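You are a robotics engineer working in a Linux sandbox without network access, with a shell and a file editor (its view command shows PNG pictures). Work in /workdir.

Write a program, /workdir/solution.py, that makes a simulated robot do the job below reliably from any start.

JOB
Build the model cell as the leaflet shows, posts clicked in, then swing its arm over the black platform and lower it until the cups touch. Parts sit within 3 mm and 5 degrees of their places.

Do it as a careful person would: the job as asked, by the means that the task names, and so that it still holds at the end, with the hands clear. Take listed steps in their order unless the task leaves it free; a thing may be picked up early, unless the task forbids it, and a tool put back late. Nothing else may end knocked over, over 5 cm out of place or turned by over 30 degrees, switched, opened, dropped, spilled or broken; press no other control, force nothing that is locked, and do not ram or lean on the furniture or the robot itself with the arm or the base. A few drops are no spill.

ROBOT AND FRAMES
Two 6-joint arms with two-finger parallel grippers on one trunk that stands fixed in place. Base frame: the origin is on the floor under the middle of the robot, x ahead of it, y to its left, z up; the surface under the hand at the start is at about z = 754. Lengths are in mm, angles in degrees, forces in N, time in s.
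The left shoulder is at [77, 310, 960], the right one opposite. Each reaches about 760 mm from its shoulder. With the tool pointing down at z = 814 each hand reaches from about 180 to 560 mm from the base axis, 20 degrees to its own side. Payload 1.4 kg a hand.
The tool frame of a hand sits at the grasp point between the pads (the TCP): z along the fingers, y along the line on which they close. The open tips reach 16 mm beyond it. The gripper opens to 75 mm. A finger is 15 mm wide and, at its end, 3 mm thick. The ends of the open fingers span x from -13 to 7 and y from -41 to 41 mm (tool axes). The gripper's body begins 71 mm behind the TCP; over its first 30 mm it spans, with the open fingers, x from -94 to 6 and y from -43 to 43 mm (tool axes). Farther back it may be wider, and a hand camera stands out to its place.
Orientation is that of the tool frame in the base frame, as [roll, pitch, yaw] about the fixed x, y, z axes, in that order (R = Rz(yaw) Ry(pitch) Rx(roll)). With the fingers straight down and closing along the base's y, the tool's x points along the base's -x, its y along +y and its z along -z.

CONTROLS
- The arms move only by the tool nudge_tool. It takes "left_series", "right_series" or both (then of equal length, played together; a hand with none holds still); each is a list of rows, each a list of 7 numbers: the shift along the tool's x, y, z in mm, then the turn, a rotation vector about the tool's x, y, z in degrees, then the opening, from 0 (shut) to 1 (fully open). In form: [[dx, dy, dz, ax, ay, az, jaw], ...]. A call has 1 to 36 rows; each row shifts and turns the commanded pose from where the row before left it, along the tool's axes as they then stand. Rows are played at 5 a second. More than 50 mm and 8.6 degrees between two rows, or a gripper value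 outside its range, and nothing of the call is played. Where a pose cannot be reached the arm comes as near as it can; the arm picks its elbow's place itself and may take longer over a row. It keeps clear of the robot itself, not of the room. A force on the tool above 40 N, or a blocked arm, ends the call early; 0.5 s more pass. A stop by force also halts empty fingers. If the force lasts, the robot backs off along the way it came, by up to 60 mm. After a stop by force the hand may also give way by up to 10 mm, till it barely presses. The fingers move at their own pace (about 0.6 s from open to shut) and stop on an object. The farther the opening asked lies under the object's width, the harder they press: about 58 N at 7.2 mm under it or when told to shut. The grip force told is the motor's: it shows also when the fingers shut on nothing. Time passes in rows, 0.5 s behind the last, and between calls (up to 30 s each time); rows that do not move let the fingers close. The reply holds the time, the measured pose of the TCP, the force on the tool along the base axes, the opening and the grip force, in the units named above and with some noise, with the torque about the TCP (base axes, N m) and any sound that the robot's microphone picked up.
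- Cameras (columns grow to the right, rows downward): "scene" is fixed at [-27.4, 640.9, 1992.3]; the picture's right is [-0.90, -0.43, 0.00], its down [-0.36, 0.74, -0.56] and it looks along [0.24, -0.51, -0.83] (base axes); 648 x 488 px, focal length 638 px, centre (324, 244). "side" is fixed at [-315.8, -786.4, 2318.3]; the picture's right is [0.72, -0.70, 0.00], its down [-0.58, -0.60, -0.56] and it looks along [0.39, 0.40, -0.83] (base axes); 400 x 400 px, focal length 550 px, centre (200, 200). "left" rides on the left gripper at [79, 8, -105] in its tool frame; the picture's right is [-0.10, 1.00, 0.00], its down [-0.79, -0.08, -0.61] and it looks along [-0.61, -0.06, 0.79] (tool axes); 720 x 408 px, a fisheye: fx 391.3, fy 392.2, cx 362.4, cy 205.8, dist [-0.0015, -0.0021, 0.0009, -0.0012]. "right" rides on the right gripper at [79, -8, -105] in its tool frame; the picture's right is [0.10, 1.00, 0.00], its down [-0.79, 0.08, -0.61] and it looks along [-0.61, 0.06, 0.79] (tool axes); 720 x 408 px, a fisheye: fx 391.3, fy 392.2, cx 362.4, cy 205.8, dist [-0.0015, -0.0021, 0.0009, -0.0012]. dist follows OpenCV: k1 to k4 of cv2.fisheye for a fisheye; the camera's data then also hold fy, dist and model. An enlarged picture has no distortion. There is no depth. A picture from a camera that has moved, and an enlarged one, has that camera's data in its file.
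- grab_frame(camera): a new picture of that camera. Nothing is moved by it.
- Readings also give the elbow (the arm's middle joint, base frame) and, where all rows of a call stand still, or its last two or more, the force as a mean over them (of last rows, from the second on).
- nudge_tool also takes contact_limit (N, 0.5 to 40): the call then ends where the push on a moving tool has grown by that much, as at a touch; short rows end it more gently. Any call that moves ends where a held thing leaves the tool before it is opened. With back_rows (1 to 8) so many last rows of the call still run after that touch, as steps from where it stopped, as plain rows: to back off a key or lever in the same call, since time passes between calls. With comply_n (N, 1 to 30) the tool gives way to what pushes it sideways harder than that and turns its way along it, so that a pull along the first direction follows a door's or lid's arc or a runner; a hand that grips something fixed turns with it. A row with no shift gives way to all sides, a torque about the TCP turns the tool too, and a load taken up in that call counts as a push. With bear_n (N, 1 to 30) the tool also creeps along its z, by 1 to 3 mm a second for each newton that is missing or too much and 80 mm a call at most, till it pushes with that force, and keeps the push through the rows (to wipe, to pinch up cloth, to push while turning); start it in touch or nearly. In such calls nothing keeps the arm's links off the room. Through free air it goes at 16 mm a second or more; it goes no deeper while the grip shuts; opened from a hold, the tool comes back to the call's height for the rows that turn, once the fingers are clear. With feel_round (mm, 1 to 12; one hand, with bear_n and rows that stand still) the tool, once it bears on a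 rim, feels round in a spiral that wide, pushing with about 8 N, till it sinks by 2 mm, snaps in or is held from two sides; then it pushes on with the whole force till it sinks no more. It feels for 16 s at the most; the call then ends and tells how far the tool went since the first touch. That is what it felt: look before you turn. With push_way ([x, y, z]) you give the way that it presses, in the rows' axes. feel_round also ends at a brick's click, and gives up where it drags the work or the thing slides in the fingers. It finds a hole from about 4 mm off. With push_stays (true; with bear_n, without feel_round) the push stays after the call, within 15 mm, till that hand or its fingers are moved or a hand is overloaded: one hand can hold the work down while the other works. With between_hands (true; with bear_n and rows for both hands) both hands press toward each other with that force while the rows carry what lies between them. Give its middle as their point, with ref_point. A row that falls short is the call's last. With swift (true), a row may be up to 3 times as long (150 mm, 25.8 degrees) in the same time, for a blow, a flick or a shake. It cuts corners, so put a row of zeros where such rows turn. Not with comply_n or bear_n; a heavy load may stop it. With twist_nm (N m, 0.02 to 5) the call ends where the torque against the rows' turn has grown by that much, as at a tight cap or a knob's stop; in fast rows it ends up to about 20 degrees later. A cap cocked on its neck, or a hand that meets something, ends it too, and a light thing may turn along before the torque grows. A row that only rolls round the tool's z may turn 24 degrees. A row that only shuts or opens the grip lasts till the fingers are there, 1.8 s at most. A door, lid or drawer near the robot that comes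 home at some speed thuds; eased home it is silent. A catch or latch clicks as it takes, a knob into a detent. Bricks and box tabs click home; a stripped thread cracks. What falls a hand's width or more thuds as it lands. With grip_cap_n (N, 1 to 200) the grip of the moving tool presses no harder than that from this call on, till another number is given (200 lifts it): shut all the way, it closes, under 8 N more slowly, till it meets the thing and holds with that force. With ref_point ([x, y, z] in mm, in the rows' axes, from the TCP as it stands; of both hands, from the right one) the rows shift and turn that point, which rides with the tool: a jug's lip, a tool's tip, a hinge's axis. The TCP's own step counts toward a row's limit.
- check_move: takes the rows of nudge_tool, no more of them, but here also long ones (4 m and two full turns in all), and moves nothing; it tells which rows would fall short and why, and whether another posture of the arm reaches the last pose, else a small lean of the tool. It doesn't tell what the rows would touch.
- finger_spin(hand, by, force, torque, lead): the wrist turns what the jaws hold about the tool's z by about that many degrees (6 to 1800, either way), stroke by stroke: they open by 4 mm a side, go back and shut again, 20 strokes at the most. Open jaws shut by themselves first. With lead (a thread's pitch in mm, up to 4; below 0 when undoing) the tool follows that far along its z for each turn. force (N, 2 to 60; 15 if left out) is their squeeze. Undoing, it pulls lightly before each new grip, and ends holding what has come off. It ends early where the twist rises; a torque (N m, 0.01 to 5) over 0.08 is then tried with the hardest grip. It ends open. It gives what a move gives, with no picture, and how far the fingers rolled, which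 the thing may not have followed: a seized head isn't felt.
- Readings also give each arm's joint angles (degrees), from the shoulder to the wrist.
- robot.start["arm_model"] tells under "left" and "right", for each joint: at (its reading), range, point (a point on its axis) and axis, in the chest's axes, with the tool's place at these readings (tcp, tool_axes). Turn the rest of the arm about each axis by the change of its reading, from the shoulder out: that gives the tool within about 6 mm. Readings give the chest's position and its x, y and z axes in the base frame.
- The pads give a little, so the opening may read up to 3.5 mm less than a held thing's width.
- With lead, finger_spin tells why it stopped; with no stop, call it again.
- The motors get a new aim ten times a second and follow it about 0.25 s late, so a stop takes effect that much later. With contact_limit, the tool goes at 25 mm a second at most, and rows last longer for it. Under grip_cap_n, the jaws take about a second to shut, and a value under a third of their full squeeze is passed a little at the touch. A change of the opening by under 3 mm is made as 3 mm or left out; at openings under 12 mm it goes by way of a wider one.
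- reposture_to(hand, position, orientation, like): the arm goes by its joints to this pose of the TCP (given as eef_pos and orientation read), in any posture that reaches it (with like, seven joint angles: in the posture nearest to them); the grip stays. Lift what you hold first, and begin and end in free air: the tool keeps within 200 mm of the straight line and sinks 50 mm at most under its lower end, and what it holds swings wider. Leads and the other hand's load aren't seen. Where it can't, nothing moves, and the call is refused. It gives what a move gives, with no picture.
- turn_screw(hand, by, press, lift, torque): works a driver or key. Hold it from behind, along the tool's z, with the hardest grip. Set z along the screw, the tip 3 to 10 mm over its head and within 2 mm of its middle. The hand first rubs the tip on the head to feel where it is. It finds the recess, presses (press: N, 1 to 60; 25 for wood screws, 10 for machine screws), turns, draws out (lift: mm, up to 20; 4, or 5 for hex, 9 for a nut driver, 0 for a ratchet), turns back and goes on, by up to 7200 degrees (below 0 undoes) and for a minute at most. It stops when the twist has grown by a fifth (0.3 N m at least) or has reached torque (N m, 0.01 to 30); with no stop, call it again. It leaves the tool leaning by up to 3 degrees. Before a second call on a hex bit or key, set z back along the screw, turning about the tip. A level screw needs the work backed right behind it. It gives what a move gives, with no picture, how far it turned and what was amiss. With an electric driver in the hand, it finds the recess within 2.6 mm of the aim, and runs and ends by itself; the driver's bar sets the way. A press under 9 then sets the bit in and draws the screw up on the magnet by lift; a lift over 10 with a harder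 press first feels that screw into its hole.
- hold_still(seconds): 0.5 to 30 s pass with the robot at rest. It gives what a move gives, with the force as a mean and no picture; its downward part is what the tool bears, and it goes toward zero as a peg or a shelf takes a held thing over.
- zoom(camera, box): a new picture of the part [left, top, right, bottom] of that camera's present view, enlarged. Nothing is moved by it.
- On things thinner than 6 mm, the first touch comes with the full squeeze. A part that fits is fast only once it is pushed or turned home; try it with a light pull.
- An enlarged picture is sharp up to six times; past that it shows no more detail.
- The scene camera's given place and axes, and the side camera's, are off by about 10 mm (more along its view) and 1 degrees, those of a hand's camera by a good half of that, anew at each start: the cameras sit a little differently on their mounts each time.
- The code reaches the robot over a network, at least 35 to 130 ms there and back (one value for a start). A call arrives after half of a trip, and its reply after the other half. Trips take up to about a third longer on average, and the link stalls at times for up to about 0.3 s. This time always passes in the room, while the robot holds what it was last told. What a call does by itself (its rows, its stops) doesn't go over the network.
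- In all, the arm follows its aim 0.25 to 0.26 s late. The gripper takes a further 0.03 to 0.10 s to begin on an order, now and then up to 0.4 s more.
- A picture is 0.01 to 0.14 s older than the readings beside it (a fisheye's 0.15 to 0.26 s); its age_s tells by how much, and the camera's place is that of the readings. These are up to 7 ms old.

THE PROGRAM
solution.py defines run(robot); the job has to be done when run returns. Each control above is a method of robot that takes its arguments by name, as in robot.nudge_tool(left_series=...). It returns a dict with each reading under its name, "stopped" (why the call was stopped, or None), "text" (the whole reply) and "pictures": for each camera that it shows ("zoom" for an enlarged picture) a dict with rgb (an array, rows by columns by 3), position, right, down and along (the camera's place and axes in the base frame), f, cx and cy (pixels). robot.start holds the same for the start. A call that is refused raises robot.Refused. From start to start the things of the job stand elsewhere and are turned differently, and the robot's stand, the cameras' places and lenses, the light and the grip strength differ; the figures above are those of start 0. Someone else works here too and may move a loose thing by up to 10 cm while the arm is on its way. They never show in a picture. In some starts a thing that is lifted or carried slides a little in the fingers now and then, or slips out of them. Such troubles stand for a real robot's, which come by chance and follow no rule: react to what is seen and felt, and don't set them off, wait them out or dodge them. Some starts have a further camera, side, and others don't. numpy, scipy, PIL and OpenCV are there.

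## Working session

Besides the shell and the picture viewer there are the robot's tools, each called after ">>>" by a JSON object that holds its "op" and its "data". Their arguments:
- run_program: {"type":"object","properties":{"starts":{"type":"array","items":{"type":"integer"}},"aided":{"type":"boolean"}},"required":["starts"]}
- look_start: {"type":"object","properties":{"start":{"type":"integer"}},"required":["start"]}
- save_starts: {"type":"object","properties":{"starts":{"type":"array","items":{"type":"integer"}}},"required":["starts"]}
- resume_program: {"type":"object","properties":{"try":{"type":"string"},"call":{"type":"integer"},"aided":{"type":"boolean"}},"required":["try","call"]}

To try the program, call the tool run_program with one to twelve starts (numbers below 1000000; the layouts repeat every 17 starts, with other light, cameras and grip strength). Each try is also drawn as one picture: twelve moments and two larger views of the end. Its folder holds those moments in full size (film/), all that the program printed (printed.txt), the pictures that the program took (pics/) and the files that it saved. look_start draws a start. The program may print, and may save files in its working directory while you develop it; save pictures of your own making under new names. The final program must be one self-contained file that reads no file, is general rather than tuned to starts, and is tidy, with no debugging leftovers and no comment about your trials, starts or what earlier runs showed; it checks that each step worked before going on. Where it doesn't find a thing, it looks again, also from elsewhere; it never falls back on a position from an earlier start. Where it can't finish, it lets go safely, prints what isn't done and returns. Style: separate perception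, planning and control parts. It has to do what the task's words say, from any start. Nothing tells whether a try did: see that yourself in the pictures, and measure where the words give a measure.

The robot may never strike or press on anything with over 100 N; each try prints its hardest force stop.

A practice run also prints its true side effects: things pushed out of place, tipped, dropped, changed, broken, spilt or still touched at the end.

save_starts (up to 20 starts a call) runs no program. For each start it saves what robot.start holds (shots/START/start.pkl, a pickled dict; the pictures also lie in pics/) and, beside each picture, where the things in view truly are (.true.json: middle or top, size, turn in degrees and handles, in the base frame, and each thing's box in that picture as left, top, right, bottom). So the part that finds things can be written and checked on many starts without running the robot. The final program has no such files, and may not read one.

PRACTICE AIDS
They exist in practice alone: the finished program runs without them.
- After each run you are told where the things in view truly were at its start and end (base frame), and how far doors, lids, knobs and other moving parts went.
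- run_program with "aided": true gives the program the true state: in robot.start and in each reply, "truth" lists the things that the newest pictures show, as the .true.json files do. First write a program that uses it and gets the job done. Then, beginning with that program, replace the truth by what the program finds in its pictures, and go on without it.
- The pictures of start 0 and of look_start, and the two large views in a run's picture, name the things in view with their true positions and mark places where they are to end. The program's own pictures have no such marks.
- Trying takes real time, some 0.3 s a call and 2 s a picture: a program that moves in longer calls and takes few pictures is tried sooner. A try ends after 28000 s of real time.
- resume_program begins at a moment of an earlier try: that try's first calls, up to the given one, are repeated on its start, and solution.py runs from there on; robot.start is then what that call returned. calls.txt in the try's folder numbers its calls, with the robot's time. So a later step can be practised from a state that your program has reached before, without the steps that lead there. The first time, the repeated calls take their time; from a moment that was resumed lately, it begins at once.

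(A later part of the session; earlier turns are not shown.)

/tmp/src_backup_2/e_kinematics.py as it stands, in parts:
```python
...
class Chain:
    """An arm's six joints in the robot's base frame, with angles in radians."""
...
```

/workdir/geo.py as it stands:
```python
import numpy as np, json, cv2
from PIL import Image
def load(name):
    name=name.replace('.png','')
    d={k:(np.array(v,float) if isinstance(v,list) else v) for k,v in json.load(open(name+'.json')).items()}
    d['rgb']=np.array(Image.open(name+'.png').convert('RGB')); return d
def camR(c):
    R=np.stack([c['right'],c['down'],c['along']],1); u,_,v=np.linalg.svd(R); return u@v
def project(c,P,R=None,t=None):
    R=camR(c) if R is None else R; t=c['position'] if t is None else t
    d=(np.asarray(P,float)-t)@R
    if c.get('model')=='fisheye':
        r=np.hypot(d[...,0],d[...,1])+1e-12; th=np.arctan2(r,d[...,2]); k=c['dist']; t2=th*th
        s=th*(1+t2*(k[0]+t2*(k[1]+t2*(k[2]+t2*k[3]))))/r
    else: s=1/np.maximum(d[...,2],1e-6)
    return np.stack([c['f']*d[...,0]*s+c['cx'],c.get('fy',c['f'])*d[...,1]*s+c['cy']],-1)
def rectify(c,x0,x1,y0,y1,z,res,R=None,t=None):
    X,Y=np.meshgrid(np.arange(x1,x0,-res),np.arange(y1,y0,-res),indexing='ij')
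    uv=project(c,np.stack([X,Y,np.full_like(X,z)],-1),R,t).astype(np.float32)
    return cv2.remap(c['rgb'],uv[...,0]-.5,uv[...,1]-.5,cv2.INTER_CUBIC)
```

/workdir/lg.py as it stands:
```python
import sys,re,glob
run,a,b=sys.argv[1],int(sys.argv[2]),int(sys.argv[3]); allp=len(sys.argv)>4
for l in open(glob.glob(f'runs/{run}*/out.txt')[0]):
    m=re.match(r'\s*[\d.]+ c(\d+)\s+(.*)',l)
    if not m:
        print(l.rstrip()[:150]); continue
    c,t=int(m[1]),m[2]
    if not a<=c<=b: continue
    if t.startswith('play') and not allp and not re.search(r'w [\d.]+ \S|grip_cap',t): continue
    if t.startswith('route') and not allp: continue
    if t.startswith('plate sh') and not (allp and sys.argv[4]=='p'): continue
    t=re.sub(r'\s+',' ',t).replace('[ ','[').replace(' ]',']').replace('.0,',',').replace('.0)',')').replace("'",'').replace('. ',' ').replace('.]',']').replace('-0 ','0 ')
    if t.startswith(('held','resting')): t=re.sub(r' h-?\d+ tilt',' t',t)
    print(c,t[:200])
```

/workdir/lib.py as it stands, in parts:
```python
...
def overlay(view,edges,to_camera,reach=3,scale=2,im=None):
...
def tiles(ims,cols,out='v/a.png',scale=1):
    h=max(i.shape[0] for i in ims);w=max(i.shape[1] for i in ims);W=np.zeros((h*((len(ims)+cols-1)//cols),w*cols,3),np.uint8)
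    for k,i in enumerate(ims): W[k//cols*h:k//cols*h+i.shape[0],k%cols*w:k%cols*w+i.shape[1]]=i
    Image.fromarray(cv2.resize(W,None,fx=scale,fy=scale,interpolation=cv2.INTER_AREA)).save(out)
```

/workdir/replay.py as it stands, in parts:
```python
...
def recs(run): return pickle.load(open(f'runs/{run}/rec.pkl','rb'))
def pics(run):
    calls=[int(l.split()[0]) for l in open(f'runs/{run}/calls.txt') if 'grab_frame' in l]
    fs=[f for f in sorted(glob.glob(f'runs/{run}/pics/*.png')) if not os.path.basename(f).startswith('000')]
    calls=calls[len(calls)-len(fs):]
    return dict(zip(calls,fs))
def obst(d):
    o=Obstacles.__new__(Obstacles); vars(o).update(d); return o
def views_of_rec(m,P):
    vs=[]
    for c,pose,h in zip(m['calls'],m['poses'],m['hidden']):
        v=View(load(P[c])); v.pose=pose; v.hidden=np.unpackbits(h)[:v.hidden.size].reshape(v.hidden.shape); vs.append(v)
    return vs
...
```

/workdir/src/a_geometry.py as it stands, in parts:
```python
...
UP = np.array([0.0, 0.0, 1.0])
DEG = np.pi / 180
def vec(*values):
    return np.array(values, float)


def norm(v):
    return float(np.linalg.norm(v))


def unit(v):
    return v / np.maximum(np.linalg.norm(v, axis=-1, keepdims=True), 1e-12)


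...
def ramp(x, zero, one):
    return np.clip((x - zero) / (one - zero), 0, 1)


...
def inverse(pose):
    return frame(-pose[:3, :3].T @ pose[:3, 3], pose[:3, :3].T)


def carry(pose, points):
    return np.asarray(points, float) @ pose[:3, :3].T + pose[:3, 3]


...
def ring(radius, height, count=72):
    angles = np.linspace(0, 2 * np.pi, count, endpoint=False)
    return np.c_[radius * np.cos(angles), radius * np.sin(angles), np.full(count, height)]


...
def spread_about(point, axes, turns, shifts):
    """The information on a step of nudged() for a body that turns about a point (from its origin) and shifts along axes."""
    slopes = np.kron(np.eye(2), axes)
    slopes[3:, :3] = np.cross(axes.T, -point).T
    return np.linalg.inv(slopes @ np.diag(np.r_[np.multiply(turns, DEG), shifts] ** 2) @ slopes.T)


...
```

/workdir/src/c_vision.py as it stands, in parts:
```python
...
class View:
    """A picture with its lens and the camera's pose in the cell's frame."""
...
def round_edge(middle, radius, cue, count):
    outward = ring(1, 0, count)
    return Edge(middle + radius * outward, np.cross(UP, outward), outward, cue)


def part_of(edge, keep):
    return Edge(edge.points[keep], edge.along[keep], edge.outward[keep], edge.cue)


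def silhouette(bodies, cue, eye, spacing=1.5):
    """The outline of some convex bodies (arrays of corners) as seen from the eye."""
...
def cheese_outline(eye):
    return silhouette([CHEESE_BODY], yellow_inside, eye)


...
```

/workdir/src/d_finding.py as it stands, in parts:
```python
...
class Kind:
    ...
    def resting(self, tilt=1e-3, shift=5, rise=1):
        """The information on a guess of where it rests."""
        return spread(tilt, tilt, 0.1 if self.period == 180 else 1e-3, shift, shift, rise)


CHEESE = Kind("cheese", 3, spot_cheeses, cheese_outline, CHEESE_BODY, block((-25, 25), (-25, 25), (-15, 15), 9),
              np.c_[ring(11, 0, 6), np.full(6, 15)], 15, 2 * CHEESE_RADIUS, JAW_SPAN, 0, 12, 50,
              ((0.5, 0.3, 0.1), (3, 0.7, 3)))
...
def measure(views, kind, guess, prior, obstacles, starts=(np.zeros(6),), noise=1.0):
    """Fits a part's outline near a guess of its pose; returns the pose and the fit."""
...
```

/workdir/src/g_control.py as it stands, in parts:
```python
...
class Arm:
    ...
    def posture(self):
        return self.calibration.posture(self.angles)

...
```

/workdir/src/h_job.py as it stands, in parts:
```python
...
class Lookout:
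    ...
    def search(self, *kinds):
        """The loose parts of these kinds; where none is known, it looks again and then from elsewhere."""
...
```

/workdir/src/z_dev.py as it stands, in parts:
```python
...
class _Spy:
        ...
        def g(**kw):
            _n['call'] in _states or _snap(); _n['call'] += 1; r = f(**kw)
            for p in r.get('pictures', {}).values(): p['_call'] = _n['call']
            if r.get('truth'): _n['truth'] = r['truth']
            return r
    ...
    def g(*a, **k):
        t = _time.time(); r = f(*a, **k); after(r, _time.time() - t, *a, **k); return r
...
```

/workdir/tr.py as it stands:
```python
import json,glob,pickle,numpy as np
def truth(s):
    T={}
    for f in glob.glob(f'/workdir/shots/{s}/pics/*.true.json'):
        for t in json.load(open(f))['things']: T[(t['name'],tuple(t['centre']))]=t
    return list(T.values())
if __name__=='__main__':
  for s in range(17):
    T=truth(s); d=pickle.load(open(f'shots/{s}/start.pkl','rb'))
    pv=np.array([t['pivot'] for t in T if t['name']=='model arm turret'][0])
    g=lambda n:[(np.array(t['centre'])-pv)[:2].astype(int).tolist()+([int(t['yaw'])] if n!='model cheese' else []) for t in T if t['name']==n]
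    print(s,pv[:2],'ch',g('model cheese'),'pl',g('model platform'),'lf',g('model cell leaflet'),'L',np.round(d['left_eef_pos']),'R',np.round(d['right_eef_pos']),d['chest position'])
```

```bash
cd /workdir && python3 lg.py 025_start0 20 215 | cut -c1-150 | grep -v 'grip_cap\|plate None' | awk '!/stock/ || !s++' | head -80
```

```text
20 model [70.22 35.16] guesses 1 [70 35] t0.2
22 stock [(ch, -116, 445), (ch, -52, 257), (ch, -200, -59), (po, 44, 245), (po, 44, 297), (po, 44, 345), (pl, -16, -287)] t47.8
22 plan cheese [-52 257 1] (274, right, 0, 90) t3.7
24 resting cheese [-51.6 259.6 2.2] t [0 0] d [0 0 0 0.8 2.9 1.2] *0.88/120 0.88/120 TRUE [-51 258 1] 153.0
26 resting cheese [-51.7 259.3 2] t [0 -0] d [0 0 0 -0.1 -0.3 -0.2] *0.85/119 TRUE [-51 258 1] 153.0
32 held cheese [-50.8 257.1 48.9] t [0.2 0.2] d [0 0.1 0 0.1 -1.2 0.7] *0.80/111 0.81/112 TRUE [-51 257 48] 153.0
34 held cheese [-74.6 117.8 38.2] t [0.3 0.3] d [0 0 0 0 0 -0] *0.73/101 0.73/102 TRUE [-75 118 37] 138.0
36 held cheese [-73.2 119.2 27.3] t [-0.1 -0.1] d [0 -0.1 0 0 -0.1 0.1] *0.72/100 0.71/99 TRUE [-73 120 26] 138.0
38 held cheese [-73.2 119.5 16.2] t [-0.1 0] d [0 0 0 0 -0.2 0.1] *0.71/99 0.71/99 TRUE [-73 120 15] 138.0
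40 held cheese [-73.8 118.9 16.3] t [0 -0] d [0 0 0 0 -0.1 0.1] *0.65/91 0.65/91 TRUE [-74 120 15] 138.0
42 held cheese [-74.4 119.5 16.3] t [0.1 0] d [0 0 0 0 0 -0] *0.67/93 0.68/95 TRUE [-75 121 15] 138.0
46 resting cheese [-74.6 119.5 16.8] t [0 0] d [0 0 0 -0.2 0 1.8] *0.99/138 TRUE [-75 121 15] 138.0
46 plan cheese [-200 -59 1] (173, right, -10, 0) t2.5
48 resting cheese [-200.6 -60.2 3.8] t [-2.5 -0.8] d [0.8 -2.5 0 -0.1 -0.9 2.8] 0.94/58 0.79/62 *0.96/76 TRUE [-200 -61 1] -136.0
50 resting cheese False t [-2.5 -0.8] d [0 0 0 0 0 0] 0.00/0 0.00/0 TRUE [-200 -61 1] -136.0
51 plan cheese [-201 -60 4] (167, right, -10, 0) t2.9
53 resting cheese [-199.8 -60.1 1.3] t [0 -0] d [-0.8 2.5 0 0.7 0.1 -2.5] 1.00/48 *0.87/52 TRUE [-200 -61 1] -136.0
55 resting cheese [-199.9 -60.5 1.3] t [0 -0] d [0 0 0 -0.1 -0.3 0] *1.00/25 TRUE [-200 -61 1] -136.0
60 held cheese [-200.9 -61 51.5] t [0.1 0.2] d [0 0 0 0.6 -0.1 0.5] *0.93/55 0.98/54 TRUE [-201 -61 51] -135.0
62 held cheese [-74.1 117.8 72.9] t [-0.1 -0.2] d [0 0.1 0 0 -0.4 0.5] *0.61/83 0.62/84 TRUE [-74 118 72] -61.0
64 held cheese [-73.7 118.8 57.4] t [-0.1 -0.2] d [0 0 0 0 0.1 -0.1] *0.59/79 0.59/80 TRUE [-74 119 56] -61.0
66 held cheese [-73.4 120.6 46.6] t [-0.1 -0.3] d [0 0.1 0 0 0 0] *0.56/75 0.56/75 TRUE [-74 121 46] -61.0
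68 held cheese [-74.9 119.4 46.2] t [0.2 -0.1] d [0 0.1 0 0 -0.1 0.1] *0.57/77 0.56/78 TRUE [-75 120 45] -61.0
72 resting cheese [-74.9 119.2 46.5] t [0 0] d [0 0 0 0 -0.2 1.5] *0.69/95 0.73/99 TRUE [-75 120 45] -61.0
72 plan cheese [-116 445 1] (248, right, 30, 75) t2.0
74 resting cheese [-118.7 442.8 0.9] t [0 0] d [0 0 0 -2.3 -1.9 -0.1] *0.99/136 0.99/136 TRUE [-118 444 1] 27.0
76 resting cheese [-119.2 443.2 0.8] t [0 0] d [0 0 0 -0.5 0.4 -0.1] *0.99/135 TRUE [-118 444 1] 27.0
84 held cheese [-121 438.4 48.9] t [0.4 0.9] d [0 0 0 -0.3 -2 2.1] *0.39/54 0.40/55 TRUE [-120 440 48] 27.0
86 held cheese [-75.5 119.5 99.5] t [-0.1 0.2] d [0 0 0 0 -0.3 0.2] *0.38/52 0.38/52 TRUE [-76 121 98] 28.0
88 held cheese [-75.1 119.6 86.5] t [-0.2 0.1] d [0 0 0 -0.1 -0.3 0.3] *0.34/46 0.33/45 TRUE [-75 122 85] 28.0
90 held cheese [-74.3 119.7 77.2] t [-0.4 -0.1] d [0 -0.1 0 -0.1 -0.6 0.5] *0.34/47 0.34/47 TRUE [-74 122 75] 27.0
94 resting cheese [-74 121.4 75.8] t [0 0] d [0 0 0 0.3 1.7 0.8] *0.88/92 TRUE [-74 122 75] 27.0
98 resting cheese [-75.4 120.6 16.5] t [0 0] d [0 0 0 -0.8 1.1 -0.3] *0.98/88 TRUE [-75 121 15] 138.0
98 resting cheese [-74.3 120.5 14.7] t [5.7 -0.8] d [0.8 5.7 0 0.6 1.3 -31.8] 0.34/35 *0.88/106 TRUE [-75 121 15] 138.0
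98 resting cheese [-74 122.7 75.2] t [0 0] d [0 0 0 0 1.3 -0.6] *0.59/161 0.62/168 TRUE [-74 122 75] 27.0
98 plan cheese [-74 123 75] (281, right, 0, 45) t3.6
100 resting cheese [-74.2 121.9 76.4] t [0 0] d [0 0 0 -0.2 -0.8 1.2] 0.33/29 0.87/55 0.63/88 TRUE [-74 122 75] 27.0
102 resting cheese [-74.3 121.7 76.4] t [0 0] d [0 0 0 -0.2 -0.2 0.1] *0.65/91 0.66/92 TRUE [-74 122 75] 27.0
107 held cheese [-75.4 119.7 121.8] t [0.2 0.3] d [0.1 0.1 0 0.6 0.4 -1.7] *0.60/83 0.61/85 TRUE [-75 120 121] 28.0
109 held cheese [-75.2 119.7 102] t [-0.4 -0.2] d [0 0 0 0.2 0.2 -0.2] *0.58/80 0.58/80 TRUE [-75 120 101] 28.0
111 held cheese [-75.6 119.1 86.7] t [-0.3 -0.2] d [0 0 0 -0.2 -0.3 0.3] *0.54/75 0.53/74 TRUE [-75 120 86] 28.0
113 held cheese [-74.3 119.5 75.8] t [-0.2 -0.1] d [0 0 0 0.1 0.2 -0.2] *0.52/72 0.52/72 TRUE [-74 120 75] 28.0
117 resting cheese [-74.6 119.5 76.2] t [0 0] d [0 0 0 -0.2 -0.1 1.2] *0.64/89 0.64/89 TRUE [-74 120 75] 28.0
121 resting cheese False t [5.7 -0.8] d [0 0 0 0 0.1 0] 1.00/12 TRUE [-75 121 15] 138.0
121 resting cheese [-74.5 120.5 15.1] t [0 0] d [0 0 0 0.9 -0.1 -1.3] *0.79/129 0.74/139 TRUE [-75 121 15] 138.0
121 resting cheese [-74.1 120.3 75.1] t [0 0] d [0 0 0 0.5 0.8 -1.2] *0.61/166 0.60/165 TRUE [-74 120 75] 28.0
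121 plan cheese [-74 120 75] (269, right, 30, 45) t3.0
123 resting cheese [-74.1 120.1 75.2] t [0 0] d [0 0 0 0 -0.2 0.1] *0.64/89 0.22/19 0.65/90 TRUE [-74 120 75] 28.0
125 resting cheese [-74.4 119.6 75.5] t [0 0] d [0 0 0 -0.3 -0.4 0.3] *0.70/96 0.71/98 TRUE [-74 120 75] 28.0
130 held cheese [-75 116.6 123.7] t [-0.3 0.2] d [0 0.1 0 0 -0.3 0.5] *0.38/52 0.39/54 TRUE [-74 117 123] 28.0
132 held cheese [-119.2 441.2 27.7] t [0.1 0] d [0 0.1 0 -0.1 -0.2 0.2] *0.42/57 0.42/58 TRUE [-120 442 26] 58.0
135 held cheese [-117.9 443.7 8.8] t [0.1 0] d [0 0 0 0 -0.4 0.3] *0.39/54 0.39/53 TRUE [-118 445 7] 58.0
137 held cheese False t [-0.1 0.1] d [0 0 0 0 0 -0.2] 0.25/34 0.24/33 TRUE [-118 445 1] 58.0
137 TROUBLE Trouble the cheese is not in the hand
139 held cheese [-120.6 438.3 17] t [0.4 1.2] d [0 0.1 0 0 0.4 -0.3] *0.42/58 0.45/61 TRUE [-120 439 15] 58.0
142 held cheese [-118.4 443 9.5] t [0 0.2] d [0 0 0 0 -0.3 0.2] *0.40/55 0.41/56 TRUE [-119 444 8] 58.0
144 held cheese False t [-0.1 -0.3] d [0 0 0 0 0 -0.1] 0.20/27 0.25/34 TRUE [-118 446 1] 58.0
144 TROUBLE Trouble the cheese is not in the hand
144 TROUBLE Trouble the cheese cannot be put down as it is held
146 held cheese [-51.6 257 24.1] t [0.3 0.2] d [0.1 0 0 0.4 0.3 -0.4] *0.42/57 0.42/57 TRUE [-52 258 23] 14.0
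149 held cheese [-52.6 258.3 9.9] t [0.4 0.2] d [-0.1 0 0 -0.3 -0.3 0.3] *0.38/52 0.38/52 TRUE [-52 259 8] 13.0
151 held cheese False t [-0.4 -0.2] d [0 -0.1 0 -0.2 -0.3 0.1] 0.28/39 0.33/45 TRUE [-50 260 2] 13.0
151 TROUBLE Trouble the cheese is not in the hand
152 play r 40 {contact_limit: 6} p[-54.8 258.8 5.2] h30 l31 err [0 0 0] r0.0 F [0 -1 -1] w 49.8 stopped in row 3 (right hand): the force on the tool c
159 plan cheese [-74 121 15] (226, left, 20, -60) t3.6
161 resting cheese [-74.6 121.1 16] t [0 0] d [0 0 0 -0.1 0.6 0.9] *0.61/84 0.60/83 0.61/84 TRUE [-74 121 15] 138.0
163 resting cheese [-74.9 121.6 16.7] t [0 0] d [0 0 0 -0.2 0.5 0.7] *0.59/82 0.61/84 TRUE [-74 121 15] 138.0
168 held cheese [-73 119.6 67.9] t [1 -1] d [0.2 -0.1 0 1.6 -2.9 5.3] *0.64/87 0.69/95 TRUE [-73 120 68] -62.0
170 held cheese [-118.7 443.5 24.5] t [0.5 -0.5] d [0.2 -0.1 0 -0.1 -0.4 -0.3] *0.77/106 0.87/119 TRUE [-118 445 24] -77.0
172 held cheese [-118.3 443.7 11.7] t [0.1 -0.7] d [0.2 0 0 -0.1 -0.1 -0.1] *0.74/102 0.82/113 TRUE [-117 445 11] -77.0
174 held cheese [-118.6 443 6.5] t [0.3 -0.4] d [0.2 0 0 0.1 0.5 0.3] *0.69/95 0.81/111 TRUE [-118 444 6] -77.0
177 plan cheese [-65 96 15] (265, left, 40, -60) t5.6
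179 resting cheese [-85.7 136.5 15.5] t [0 0] d [0 0 0 -21.1 40.4 0.5] 0.01/2 *0.94/65 TRUE [-85 136 15] 138.0
181 resting cheese [-85.7 136.9 15.4] t [0 0] d [0 0 0 0 0.4 -0.1] *0.94/129 TRUE [-85 136 15] 138.0
186 held cheese [-86.5 139.3 58.5] t [0.8 -0.9] d [0 -0.1 0 0.4 -0.8 0.1] *0.46/63 0.51/70 TRUE [-86 139 59] 138.0
188 held cheese [-74.2 122 35] t [1.5 -1.9] d [1 0.6 0 0.9 -2.4 -1.3] 0.50/69 *0.75/95 TRUE [-75 124 36] 138.0
190 held cheese [-75.5 120.9 23.7] t [0.3 -0.6] d [0.1 -0.1 0 -0.2 0.5 0.1] 0.41/56 *0.72/91 TRUE [-76 123 25] 138.0
192 held cheese [-75.1 120.7 14] t [0 -0.1] d [0 0.1 0 -0.4 1.1 -0.6] *0.36/49 0.41/56 TRUE [-75 122 16] 138.0
196 resting cheese [-76.5 123.7 15.8] t [0 0] d [0 0 0 -1.4 2.9 0.8] *0.88/120 TRUE [-75 122 15] 138.0
196 plan cheese [-76 124 16] (270, left, 30, -60) t2.5
```

```bash
cd /workdir && cat > t43.py <<'E'
from replay import *
import sys
def truths(run):
    T={}
    for l in open(f'runs/{run}/out.txt'):
        m=re.search(r' c(\d+) +(held|resting) (\w+).*TRUE \[(.*?)\]',l)
        if m: T.setdefault((int(m[1]),m[2]),[]).append(np.array(m[4].split(),float))
    return T
if __name__=='__main__':
  ims=[]
  for run,calls in (('025_start0',(88,137,192)),('025_start3',(37,61)),('025_start4',(60,))):
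    P=pics(run)
    for m in recs(run):
        if m['what']=='held' and m['call'] in calls:
            v,=views_of_rec(m,P); g=m['result'] if m['result'] is not None else m['guess']
            ims.append(overlay(v,cheese_outline(carry(inverse(g),v.pose[:3,3])),inverse(v.pose)@g,scale=2)[220:560,510:930])
  tiles(ims,3)
E
python3 t43.py
```

```text
(no output)
```

View /workdir/v/a.png

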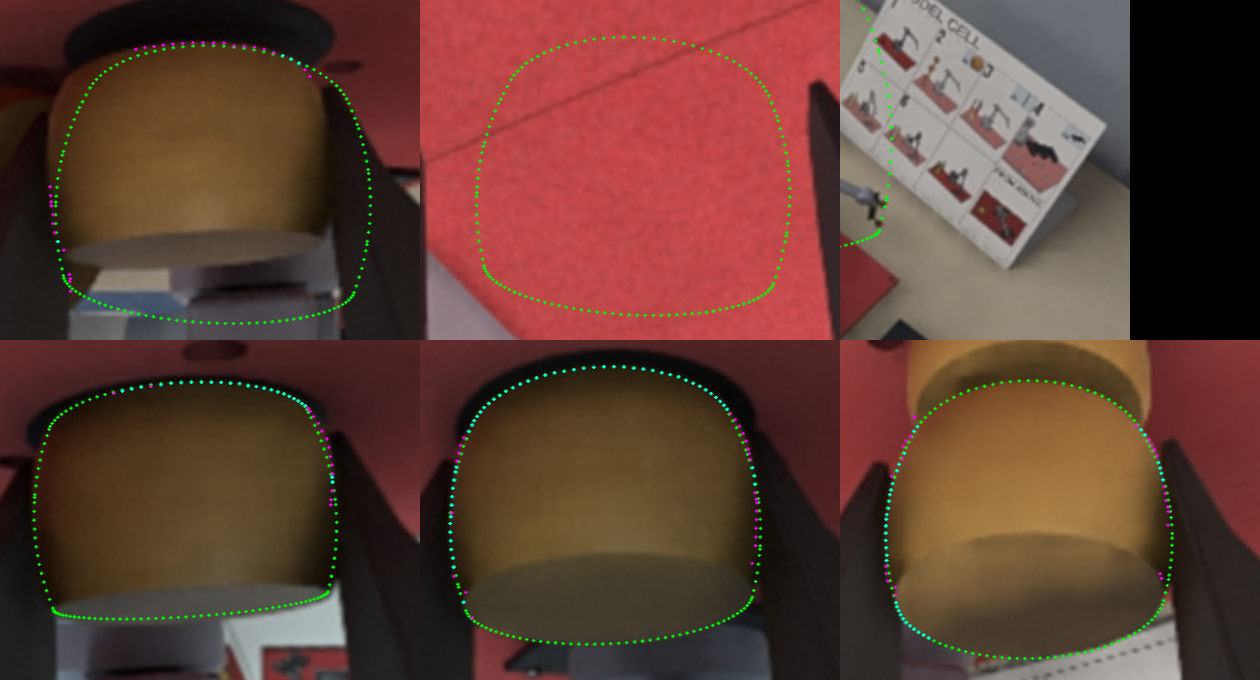

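```bash
cd /workdir && sed -i "s|fs=\[f for f in sorted(glob.glob(f'runs/{run}/pics/\*.png')) if not os.path.basename(f).startswith('000')\]|fs=[f for f in sorted(glob.glob(f'runs/{run}/pics/*.png'),key=lambda f:int(os.path.basename(f).split('_')[0])) if not os.path.basename(f).startswith('000')]|" replay.py && ls runs/025_start0/pics | wc -l; grep -c grab_frame runs/025_start0/calls.txt; ls runs/025_start0/pics | tail -3; du -sh runs; df -h /workdir | tail -1
```

```text
2498
1245
990_left.png
992_left.json
992_left.png
2.5G	runs
/dev/vda        252G  4.0G   78G   5% /
```

```bash
cd /workdir && cat > mkset.py <<'E'
# collects single-view measurements with their truth into set.pkl
from t43 import *
out=[]
for run,last in (('025_start0',580),('025_start1',570),('025_start3',640),('025_start4',210)):
    P=pics(run); T=truths(run)
    for m in recs(run):
        if m['what'] in('held','resting') and m['call']<last and len(m['calls'])==1 and len(T.get((m['call'],m['what']),[]))==1:
            t=T[m['call'],m['what']][0]
            if norm(t-m['guess'][:3,3])<8: out.append(dict(m,run=run,file=P[m['call']],true=t))
pickle.dump(out,open('set.pkl','wb'))
from collections import Counter; print(Counter((m['what'],m['kind']) for m in out))
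E
python3 mkset.py; cat > reg.py <<'E'
from replay import *
import lib,sys
G=lib.__dict__
S=pickle.load(open('set.pkl','rb'))
def view_of(m):
    if 'v' not in m:
        v=View(load(m['file'])); v.pose=m['poses'][0]; v.hidden=np.unpackbits(m['hidden'][0])[:v.hidden.size].reshape(v.hidden.shape); v.table; m['v']=v
    return m['v']
def evaluate(what,kind,step=1,show=0):
    rows=[]
    for m in [m for m in S if m['what']==what and m['kind']==kind.name][::step]:
        v=view_of(m); g=m['guess']; ob=obst(m['obstacles'])
        if what=='held': p,f=measure([v],kind,g,spread_about(kind.hold*g[:3,2],g[:3,:3],*kind.play),ob)
        else: p,f=measure([v],kind,g,kind.resting(),ob)
        e=p[:3,3]-m['true']; fw=unit((g[:3,3]-v.pose[:3,3])*(1,1,0)); lean=np.degrees(np.arccos(-unit(g[:3,3]-v.pose[:3,3])[2]))
        rows.append((e@fw,e@np.cross(UP,fw),e[2],f.share,f.count,lean,m['call'],int(m['run'][-1])))
    R=np.array(rows)
    for lo,hi in ((0,40),(40,52),(52,90)):
        r=R[(R[:,5]>=lo)&(R[:,5]<hi)]
        if len(r): print(what,lo,len(r),'mean',r[:,:4].mean(0),'sd',r[:,:3].std(0),'max',abs(r[:,:3]).max(0),'minshare %.2f'%r[:,3].min())
    if show: print(R[np.argsort(-np.hypot(R[:,0],R[:,1]))[:show]])
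    return R
if __name__=='__main__':
    evaluate('held',CHEESE); evaluate('resting',CHEESE)
E
time python3 reg.py
```

```text
Counter({('held', 'cheese'): 315, ('resting', 'cheese'): 141, ('held', 'post'): 64, ('resting', 'post'): 8})
held 0 64 mean [-0.74 -0.01  1.06  0.66] sd [0.5  0.34 0.62] max [1.84 0.87 2.79] minshare 0.34
held 40 39 mean [-0.46 -0.01  0.33  0.58] sd [0.79 0.39 0.77] max [1.91 0.86 1.62] minshare 0.39
held 52 212 mean [-0.71 -0.05  0.66  0.53] sd [0.99 0.76 0.67] max [6.84 4.47 3.23] minshare 0.19
resting 0 74 mean [-0.62  0.04  1.24  0.76] sd [0.99 0.77 0.79] max [3.52 3.68 4.23] minshare 0.00
resting 40 46 mean [-0.84  0.12  0.95  0.87] sd [0.66 0.62 0.61] max [2.44 1.96 1.83] minshare 0.36
resting 52 21 mean [-1.28  0.07  0.63  0.91] sd [0.72 0.44 0.41] max [2.71 1.06 1.4 ] minshare 0.69
real	0m21.590s
user	0m17.203s
sys	0m4.051s
```

```bash
cd /workdir && cat > t44.py <<'E'
from reg import *
def body(R,F,H): return np.vstack([ring(R-(R-F)*s*s,s*H/2) for s in np.linspace(-1,1,9)])
def tawny(c): return ramp(c.golden,0.08,0.2)*ramp(c.warm-c.golden*0.5,0.75,0.55)*ramp(c.light,0.1,0.17)
def side(i,o): return tawny(i)*np.maximum(1-tawny(o),0)
def side2(i,o): return tawny(i)*np.maximum(1-o.yellow,0)*ramp(i.golden-o.golden,0.02,0.12)
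def face(i,o): return (1-o.yellow)*(1-i.red)*(1-i.white)*ramp(i.golden-o.golden,-0.02,0.05)
def rimcue(i,o): return i.yellow*ramp(i.golden-o.golden,0.03,0.12)
def make(B,F,H,sidecue,facecue,near):
    def outline(eye):
        rim,=silhouette([B],sidecue,eye); top=rim.points[:,2]>H/2-0.01
        edges=[part_of(rim,~top),part_of(rim,top)._replace(cue=facecue)]
        if near:
            e=round_edge(H/2*UP,F,rimcue,96); e=part_of(e,e.outward@unit(eye*(1,1,0))>0.5); edges.append(e._replace(outward=-e.outward))
        return edges
    return outline
for name,(R,F,H,sc,fc,near) in {'big':(25.7,23,30.3,yellow_inside,yellow_inside,0),'face':(25.7,23,30.3,yellow_inside,face,0),'side2':(25.7,23,30.3,side2,face,0),'near':(25.7,23,30.3,side2,face,1)}.items():
    CHEESE.outline=make(body(R,F,H),F,H,sc,fc,near); print(name); evaluate('held',CHEESE,2); evaluate('resting',CHEESE,2)
E
time python3 t44.py
```

```text
big
held 0 33 mean [-0.11 -0.    0.16  0.68] sd [0.45 0.3  0.64] max [1.21 0.66 1.78] minshare 0.34
held 40 18 mean [ 0.24  0.03 -0.35  0.55] sd [0.73 0.37 0.67] max [2.34 0.91 2.01] minshare 0.40
held 52 107 mean [ 0.28 -0.05  0.21  0.53] sd [1.1  0.85 0.66] max [6.69 4.49 2.61] minshare 0.20
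resting 0 33 mean [-0.03 -0.13  0.42  0.74] sd [1.19 0.66 0.74] max [3.87 2.5  2.8 ] minshare 0.00
resting 40 27 mean [-0.02  0.3   0.08  0.87] sd [0.43 0.64 0.43] max [0.79 1.97 1.18] minshare 0.40
resting 52 11 mean [-0.45 -0.01 -0.02  0.97] sd [0.69 0.34 0.38] max [1.77 0.74 0.58] minshare 0.94
face
held 0 33 mean [-0.11 -0.    0.16  0.68] sd [0.45 0.3  0.64] max [1.21 0.66 1.8 ] minshare 0.34
held 40 18 mean [ 0.04 -0.01 -0.06  0.67] sd [0.55 0.41 0.39] max [1.36 1.11 0.96] minshare 0.55
held 52 107 mean [ 0.41 -0.05  0.12  0.76] sd [0.96 0.83 0.5 ] max [7.57 4.3  1.31] minshare 0.49
resting 0 33 mean [-0.03 -0.13  0.42  0.74] sd [1.19 0.66 0.74] max [3.87 2.5  2.8 ] minshare 0.00
resting 40 27 mean [-0.02  0.3   0.08  0.87] sd [0.43 0.64 0.43] max [0.79 1.97 1.18] minshare 0.40
resting 52 11 mean [-0.46 -0.   -0.02  0.97] sd [0.69 0.34 0.38] max [1.77 0.74 0.58] minshare 0.93
side2
held 0 33 mean [-0.2   0.01  0.36  0.69] sd [0.44 0.29 0.9 ] max [1.28 0.6  2.71] minshare 0.36
held 40 18 mean [-0.06 -0.04  0.03  0.61] sd [0.58 0.43 0.41] max [1.28 1.2  1.06] minshare 0.54
held 52 107 mean [ 0.36 -0.06  0.13  0.78] sd [1.01 0.83 0.5 ] max [7.59 4.32 1.32] minshare 0.49
resting 0 33 mean [-0.04 -0.13  0.44  0.75] sd [1.18 0.66 0.74] max [3.74 2.52 2.8 ] minshare 0.00
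resting 40 27 mean [-0.08  0.29  0.12  0.87] sd [0.41 0.64 0.42] max [0.79 1.95 1.11] minshare 0.40
resting 52 11 mean [-0.48 -0.01 -0.01  0.96] sd [0.69 0.35 0.39] max [1.77 0.76 0.59] minshare 0.91
near
held 0 33 mean [-0.32 -0.02  0.71  0.64] sd [0.78 0.3  1.74] max [2.41 0.6  5.81] minshare 0.37
held 40 18 mean [-0.2  -0.09  0.1   0.56] sd [0.46 0.48 0.32] max [1.21 1.36 1.  ] minshare 0.45
held 52 107 mean [ 0.37 -0.05  0.12  0.72] sd [0.96 0.84 0.47] max [7.25 4.36 1.2 ] minshare 0.47
resting 0 33 mean [-0.09 -0.18  0.44  0.67] sd [1.02 0.76 0.73] max [3.74 2.67 2.8 ] minshare 0.00
resting 40 27 mean [-0.05  0.28  0.11  0.74] sd [0.39 0.63 0.45] max [0.7  1.94 1.16] minshare 0.32
resting 52 11 mean [-0.39 -0.01 -0.06  0.76] sd [0.68 0.35 0.43] max [1.77 0.79 0.59] minshare 0.69
real	0m24.240s
user	0m23.322s
sys	0m1.012s
```

```bash
cd /workdir && cat ideal.py t30.py; python3 - <<'E'
from lib import *
d=pickle.load(open('shots/0/start.pkl','rb')); ch=Chain(d['arm_model']['left'],vec(0,0,960)); print(ch.limits/DEG)
for e in range(-10,60,5):
    p=ch.posture(vec(0,50,e,50,90,0)*DEG).points; print(e,round(norm(p[3]-p[1]),1),end='; ')
E
```

```text
from lib import *
from tr import truth
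import time
class R: pass
def ideal(s):
    T=truth(s); d=pickle.load(open(f'shots/{s}/start.pkl','rb'))
    pv=np.array([t['pivot'] for t in T if t['name']=='model arm turret'][0],float); pv[2]=754
    b=Bench(); r=R(); r.start=d
    for side in ('left','right'):
        a=Arm.__new__(Arm); a.robot=r; a.side=side; a.chest=frame(d['chest position']); a.chain=Chain(d['arm_model'][side],a.chest[:3,3])
        a.told_mount=inverse(a.chain.tool)@View(d['pictures'][side]).told_pose
        a.calibration=Calibration(a.chain,frame(-pv),a.told_mount); a.opening=a.width=75; a.load=None
        o=np.sign(a.chain.points[0,1]); a.angles=a.chain.solve(hand_pose(a.chain.points[0]+270*level(45*o)+vec(0,0,40),35*o,10),a.chain.home)
        b.arms.append(a)
    for t in T:
        c=np.array(t['centre'])-pv
        if t['name']=='model cheese': b.things.append(Thing(CHEESE,frame(c)))
        if t['name']=='model platform': b.things.append(Thing(PLATFORM,upright(c,t['yaw'])))
        if t['name']=='model cell leaflet': b.fixtures.append(leaflet_solid(upright(c*(1,1,0)-66*level(t['yaw']+90),t['yaw']+90)))
    for y in (247,295,343):
        b.things.append(Thing(POST,frame((45,y,0)))); b.fixtures+=placed_at(frame((45,y,0)),[RACK])
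    return b,pv
def hl(T): return 'h%.0f l%.0f r%.0f' % (heading_of(np.cross(T[:3, 1], UP)), np.degrees(np.arctan2(T[:3, 2] @ unit(np.cross(T[:3, 1], UP)), -T[2, 2])), np.degrees(np.arcsin(T[2,1])))
def show(p): return p and '%d %s l%d %d>%d'%(p.score,p.arm.side[0],p.lean,heading_of(p.pick[:,0]),heading_of(p.put[:,0]))
from ideal import *
for s in range(17):
    b,pv=ideal(s); t0=time.time(); out=[]
    b.things=[Thing(CHEESE,frame(DISC+(k+.5)*30*UP),True) for k in range(3)]+[Thing(POST,frame(h),True) for h in HOLES]+[Thing(PLATFORM,upright(NEST+9*UP,NEST_HEADING+90),True)]
    for j,end in ((0,0),(1,-1)):
        for _ in range(3):
            goal=np.where(np.arange(2)==j,end,b.setting)
            p=plan_handhold(b,goal)
            if not p: out.append('NONE'); break
            out.append('%s %d x%d %s ->%s |'%(p.arm.side[0],p.score,p.point[0],hl(p.grip),p.end.round())); b.setting=p.end
            if abs(p.end[j]-end)<.1: break
    print(s,pv[:2],*out,'%.1f'%(time.time()-t0))
[[-148.  -88.    2.  -88.    2. -118.]
 [ 173.  118.  175.   88.  178.  118.]]
-10 505.2; -5 509.4; 0 512.6; 5 514.8; 10 516.0; 15 516.2; 20 515.5; 25 513.8; 30 511.1; 35 507.4; 40 502.8; 45 497.2; 50 490.7; 55 483.2; 
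```

```bash
cd /workdir && for s in 0 1 3 4; do echo start $s picks $(grep -c "grip_cap" runs/025_start$s/out.txt); grep -a -o "c[0-9]* .*\(left the tool\|heard: [a-z]*\|leant[a-z ]*\|blocked\)" runs/025_start$s/out.txt | sed 's/p\[.*w / /' | cut -c1-150 | head -12; done
```

```text
start 0 picks 37
start 1 picks 21
c95    play l 16   17 (left hand): the arm was blocked
start 3 picks 18
c247    play l 23   50.2 heard: thud
start 4 picks 8
```

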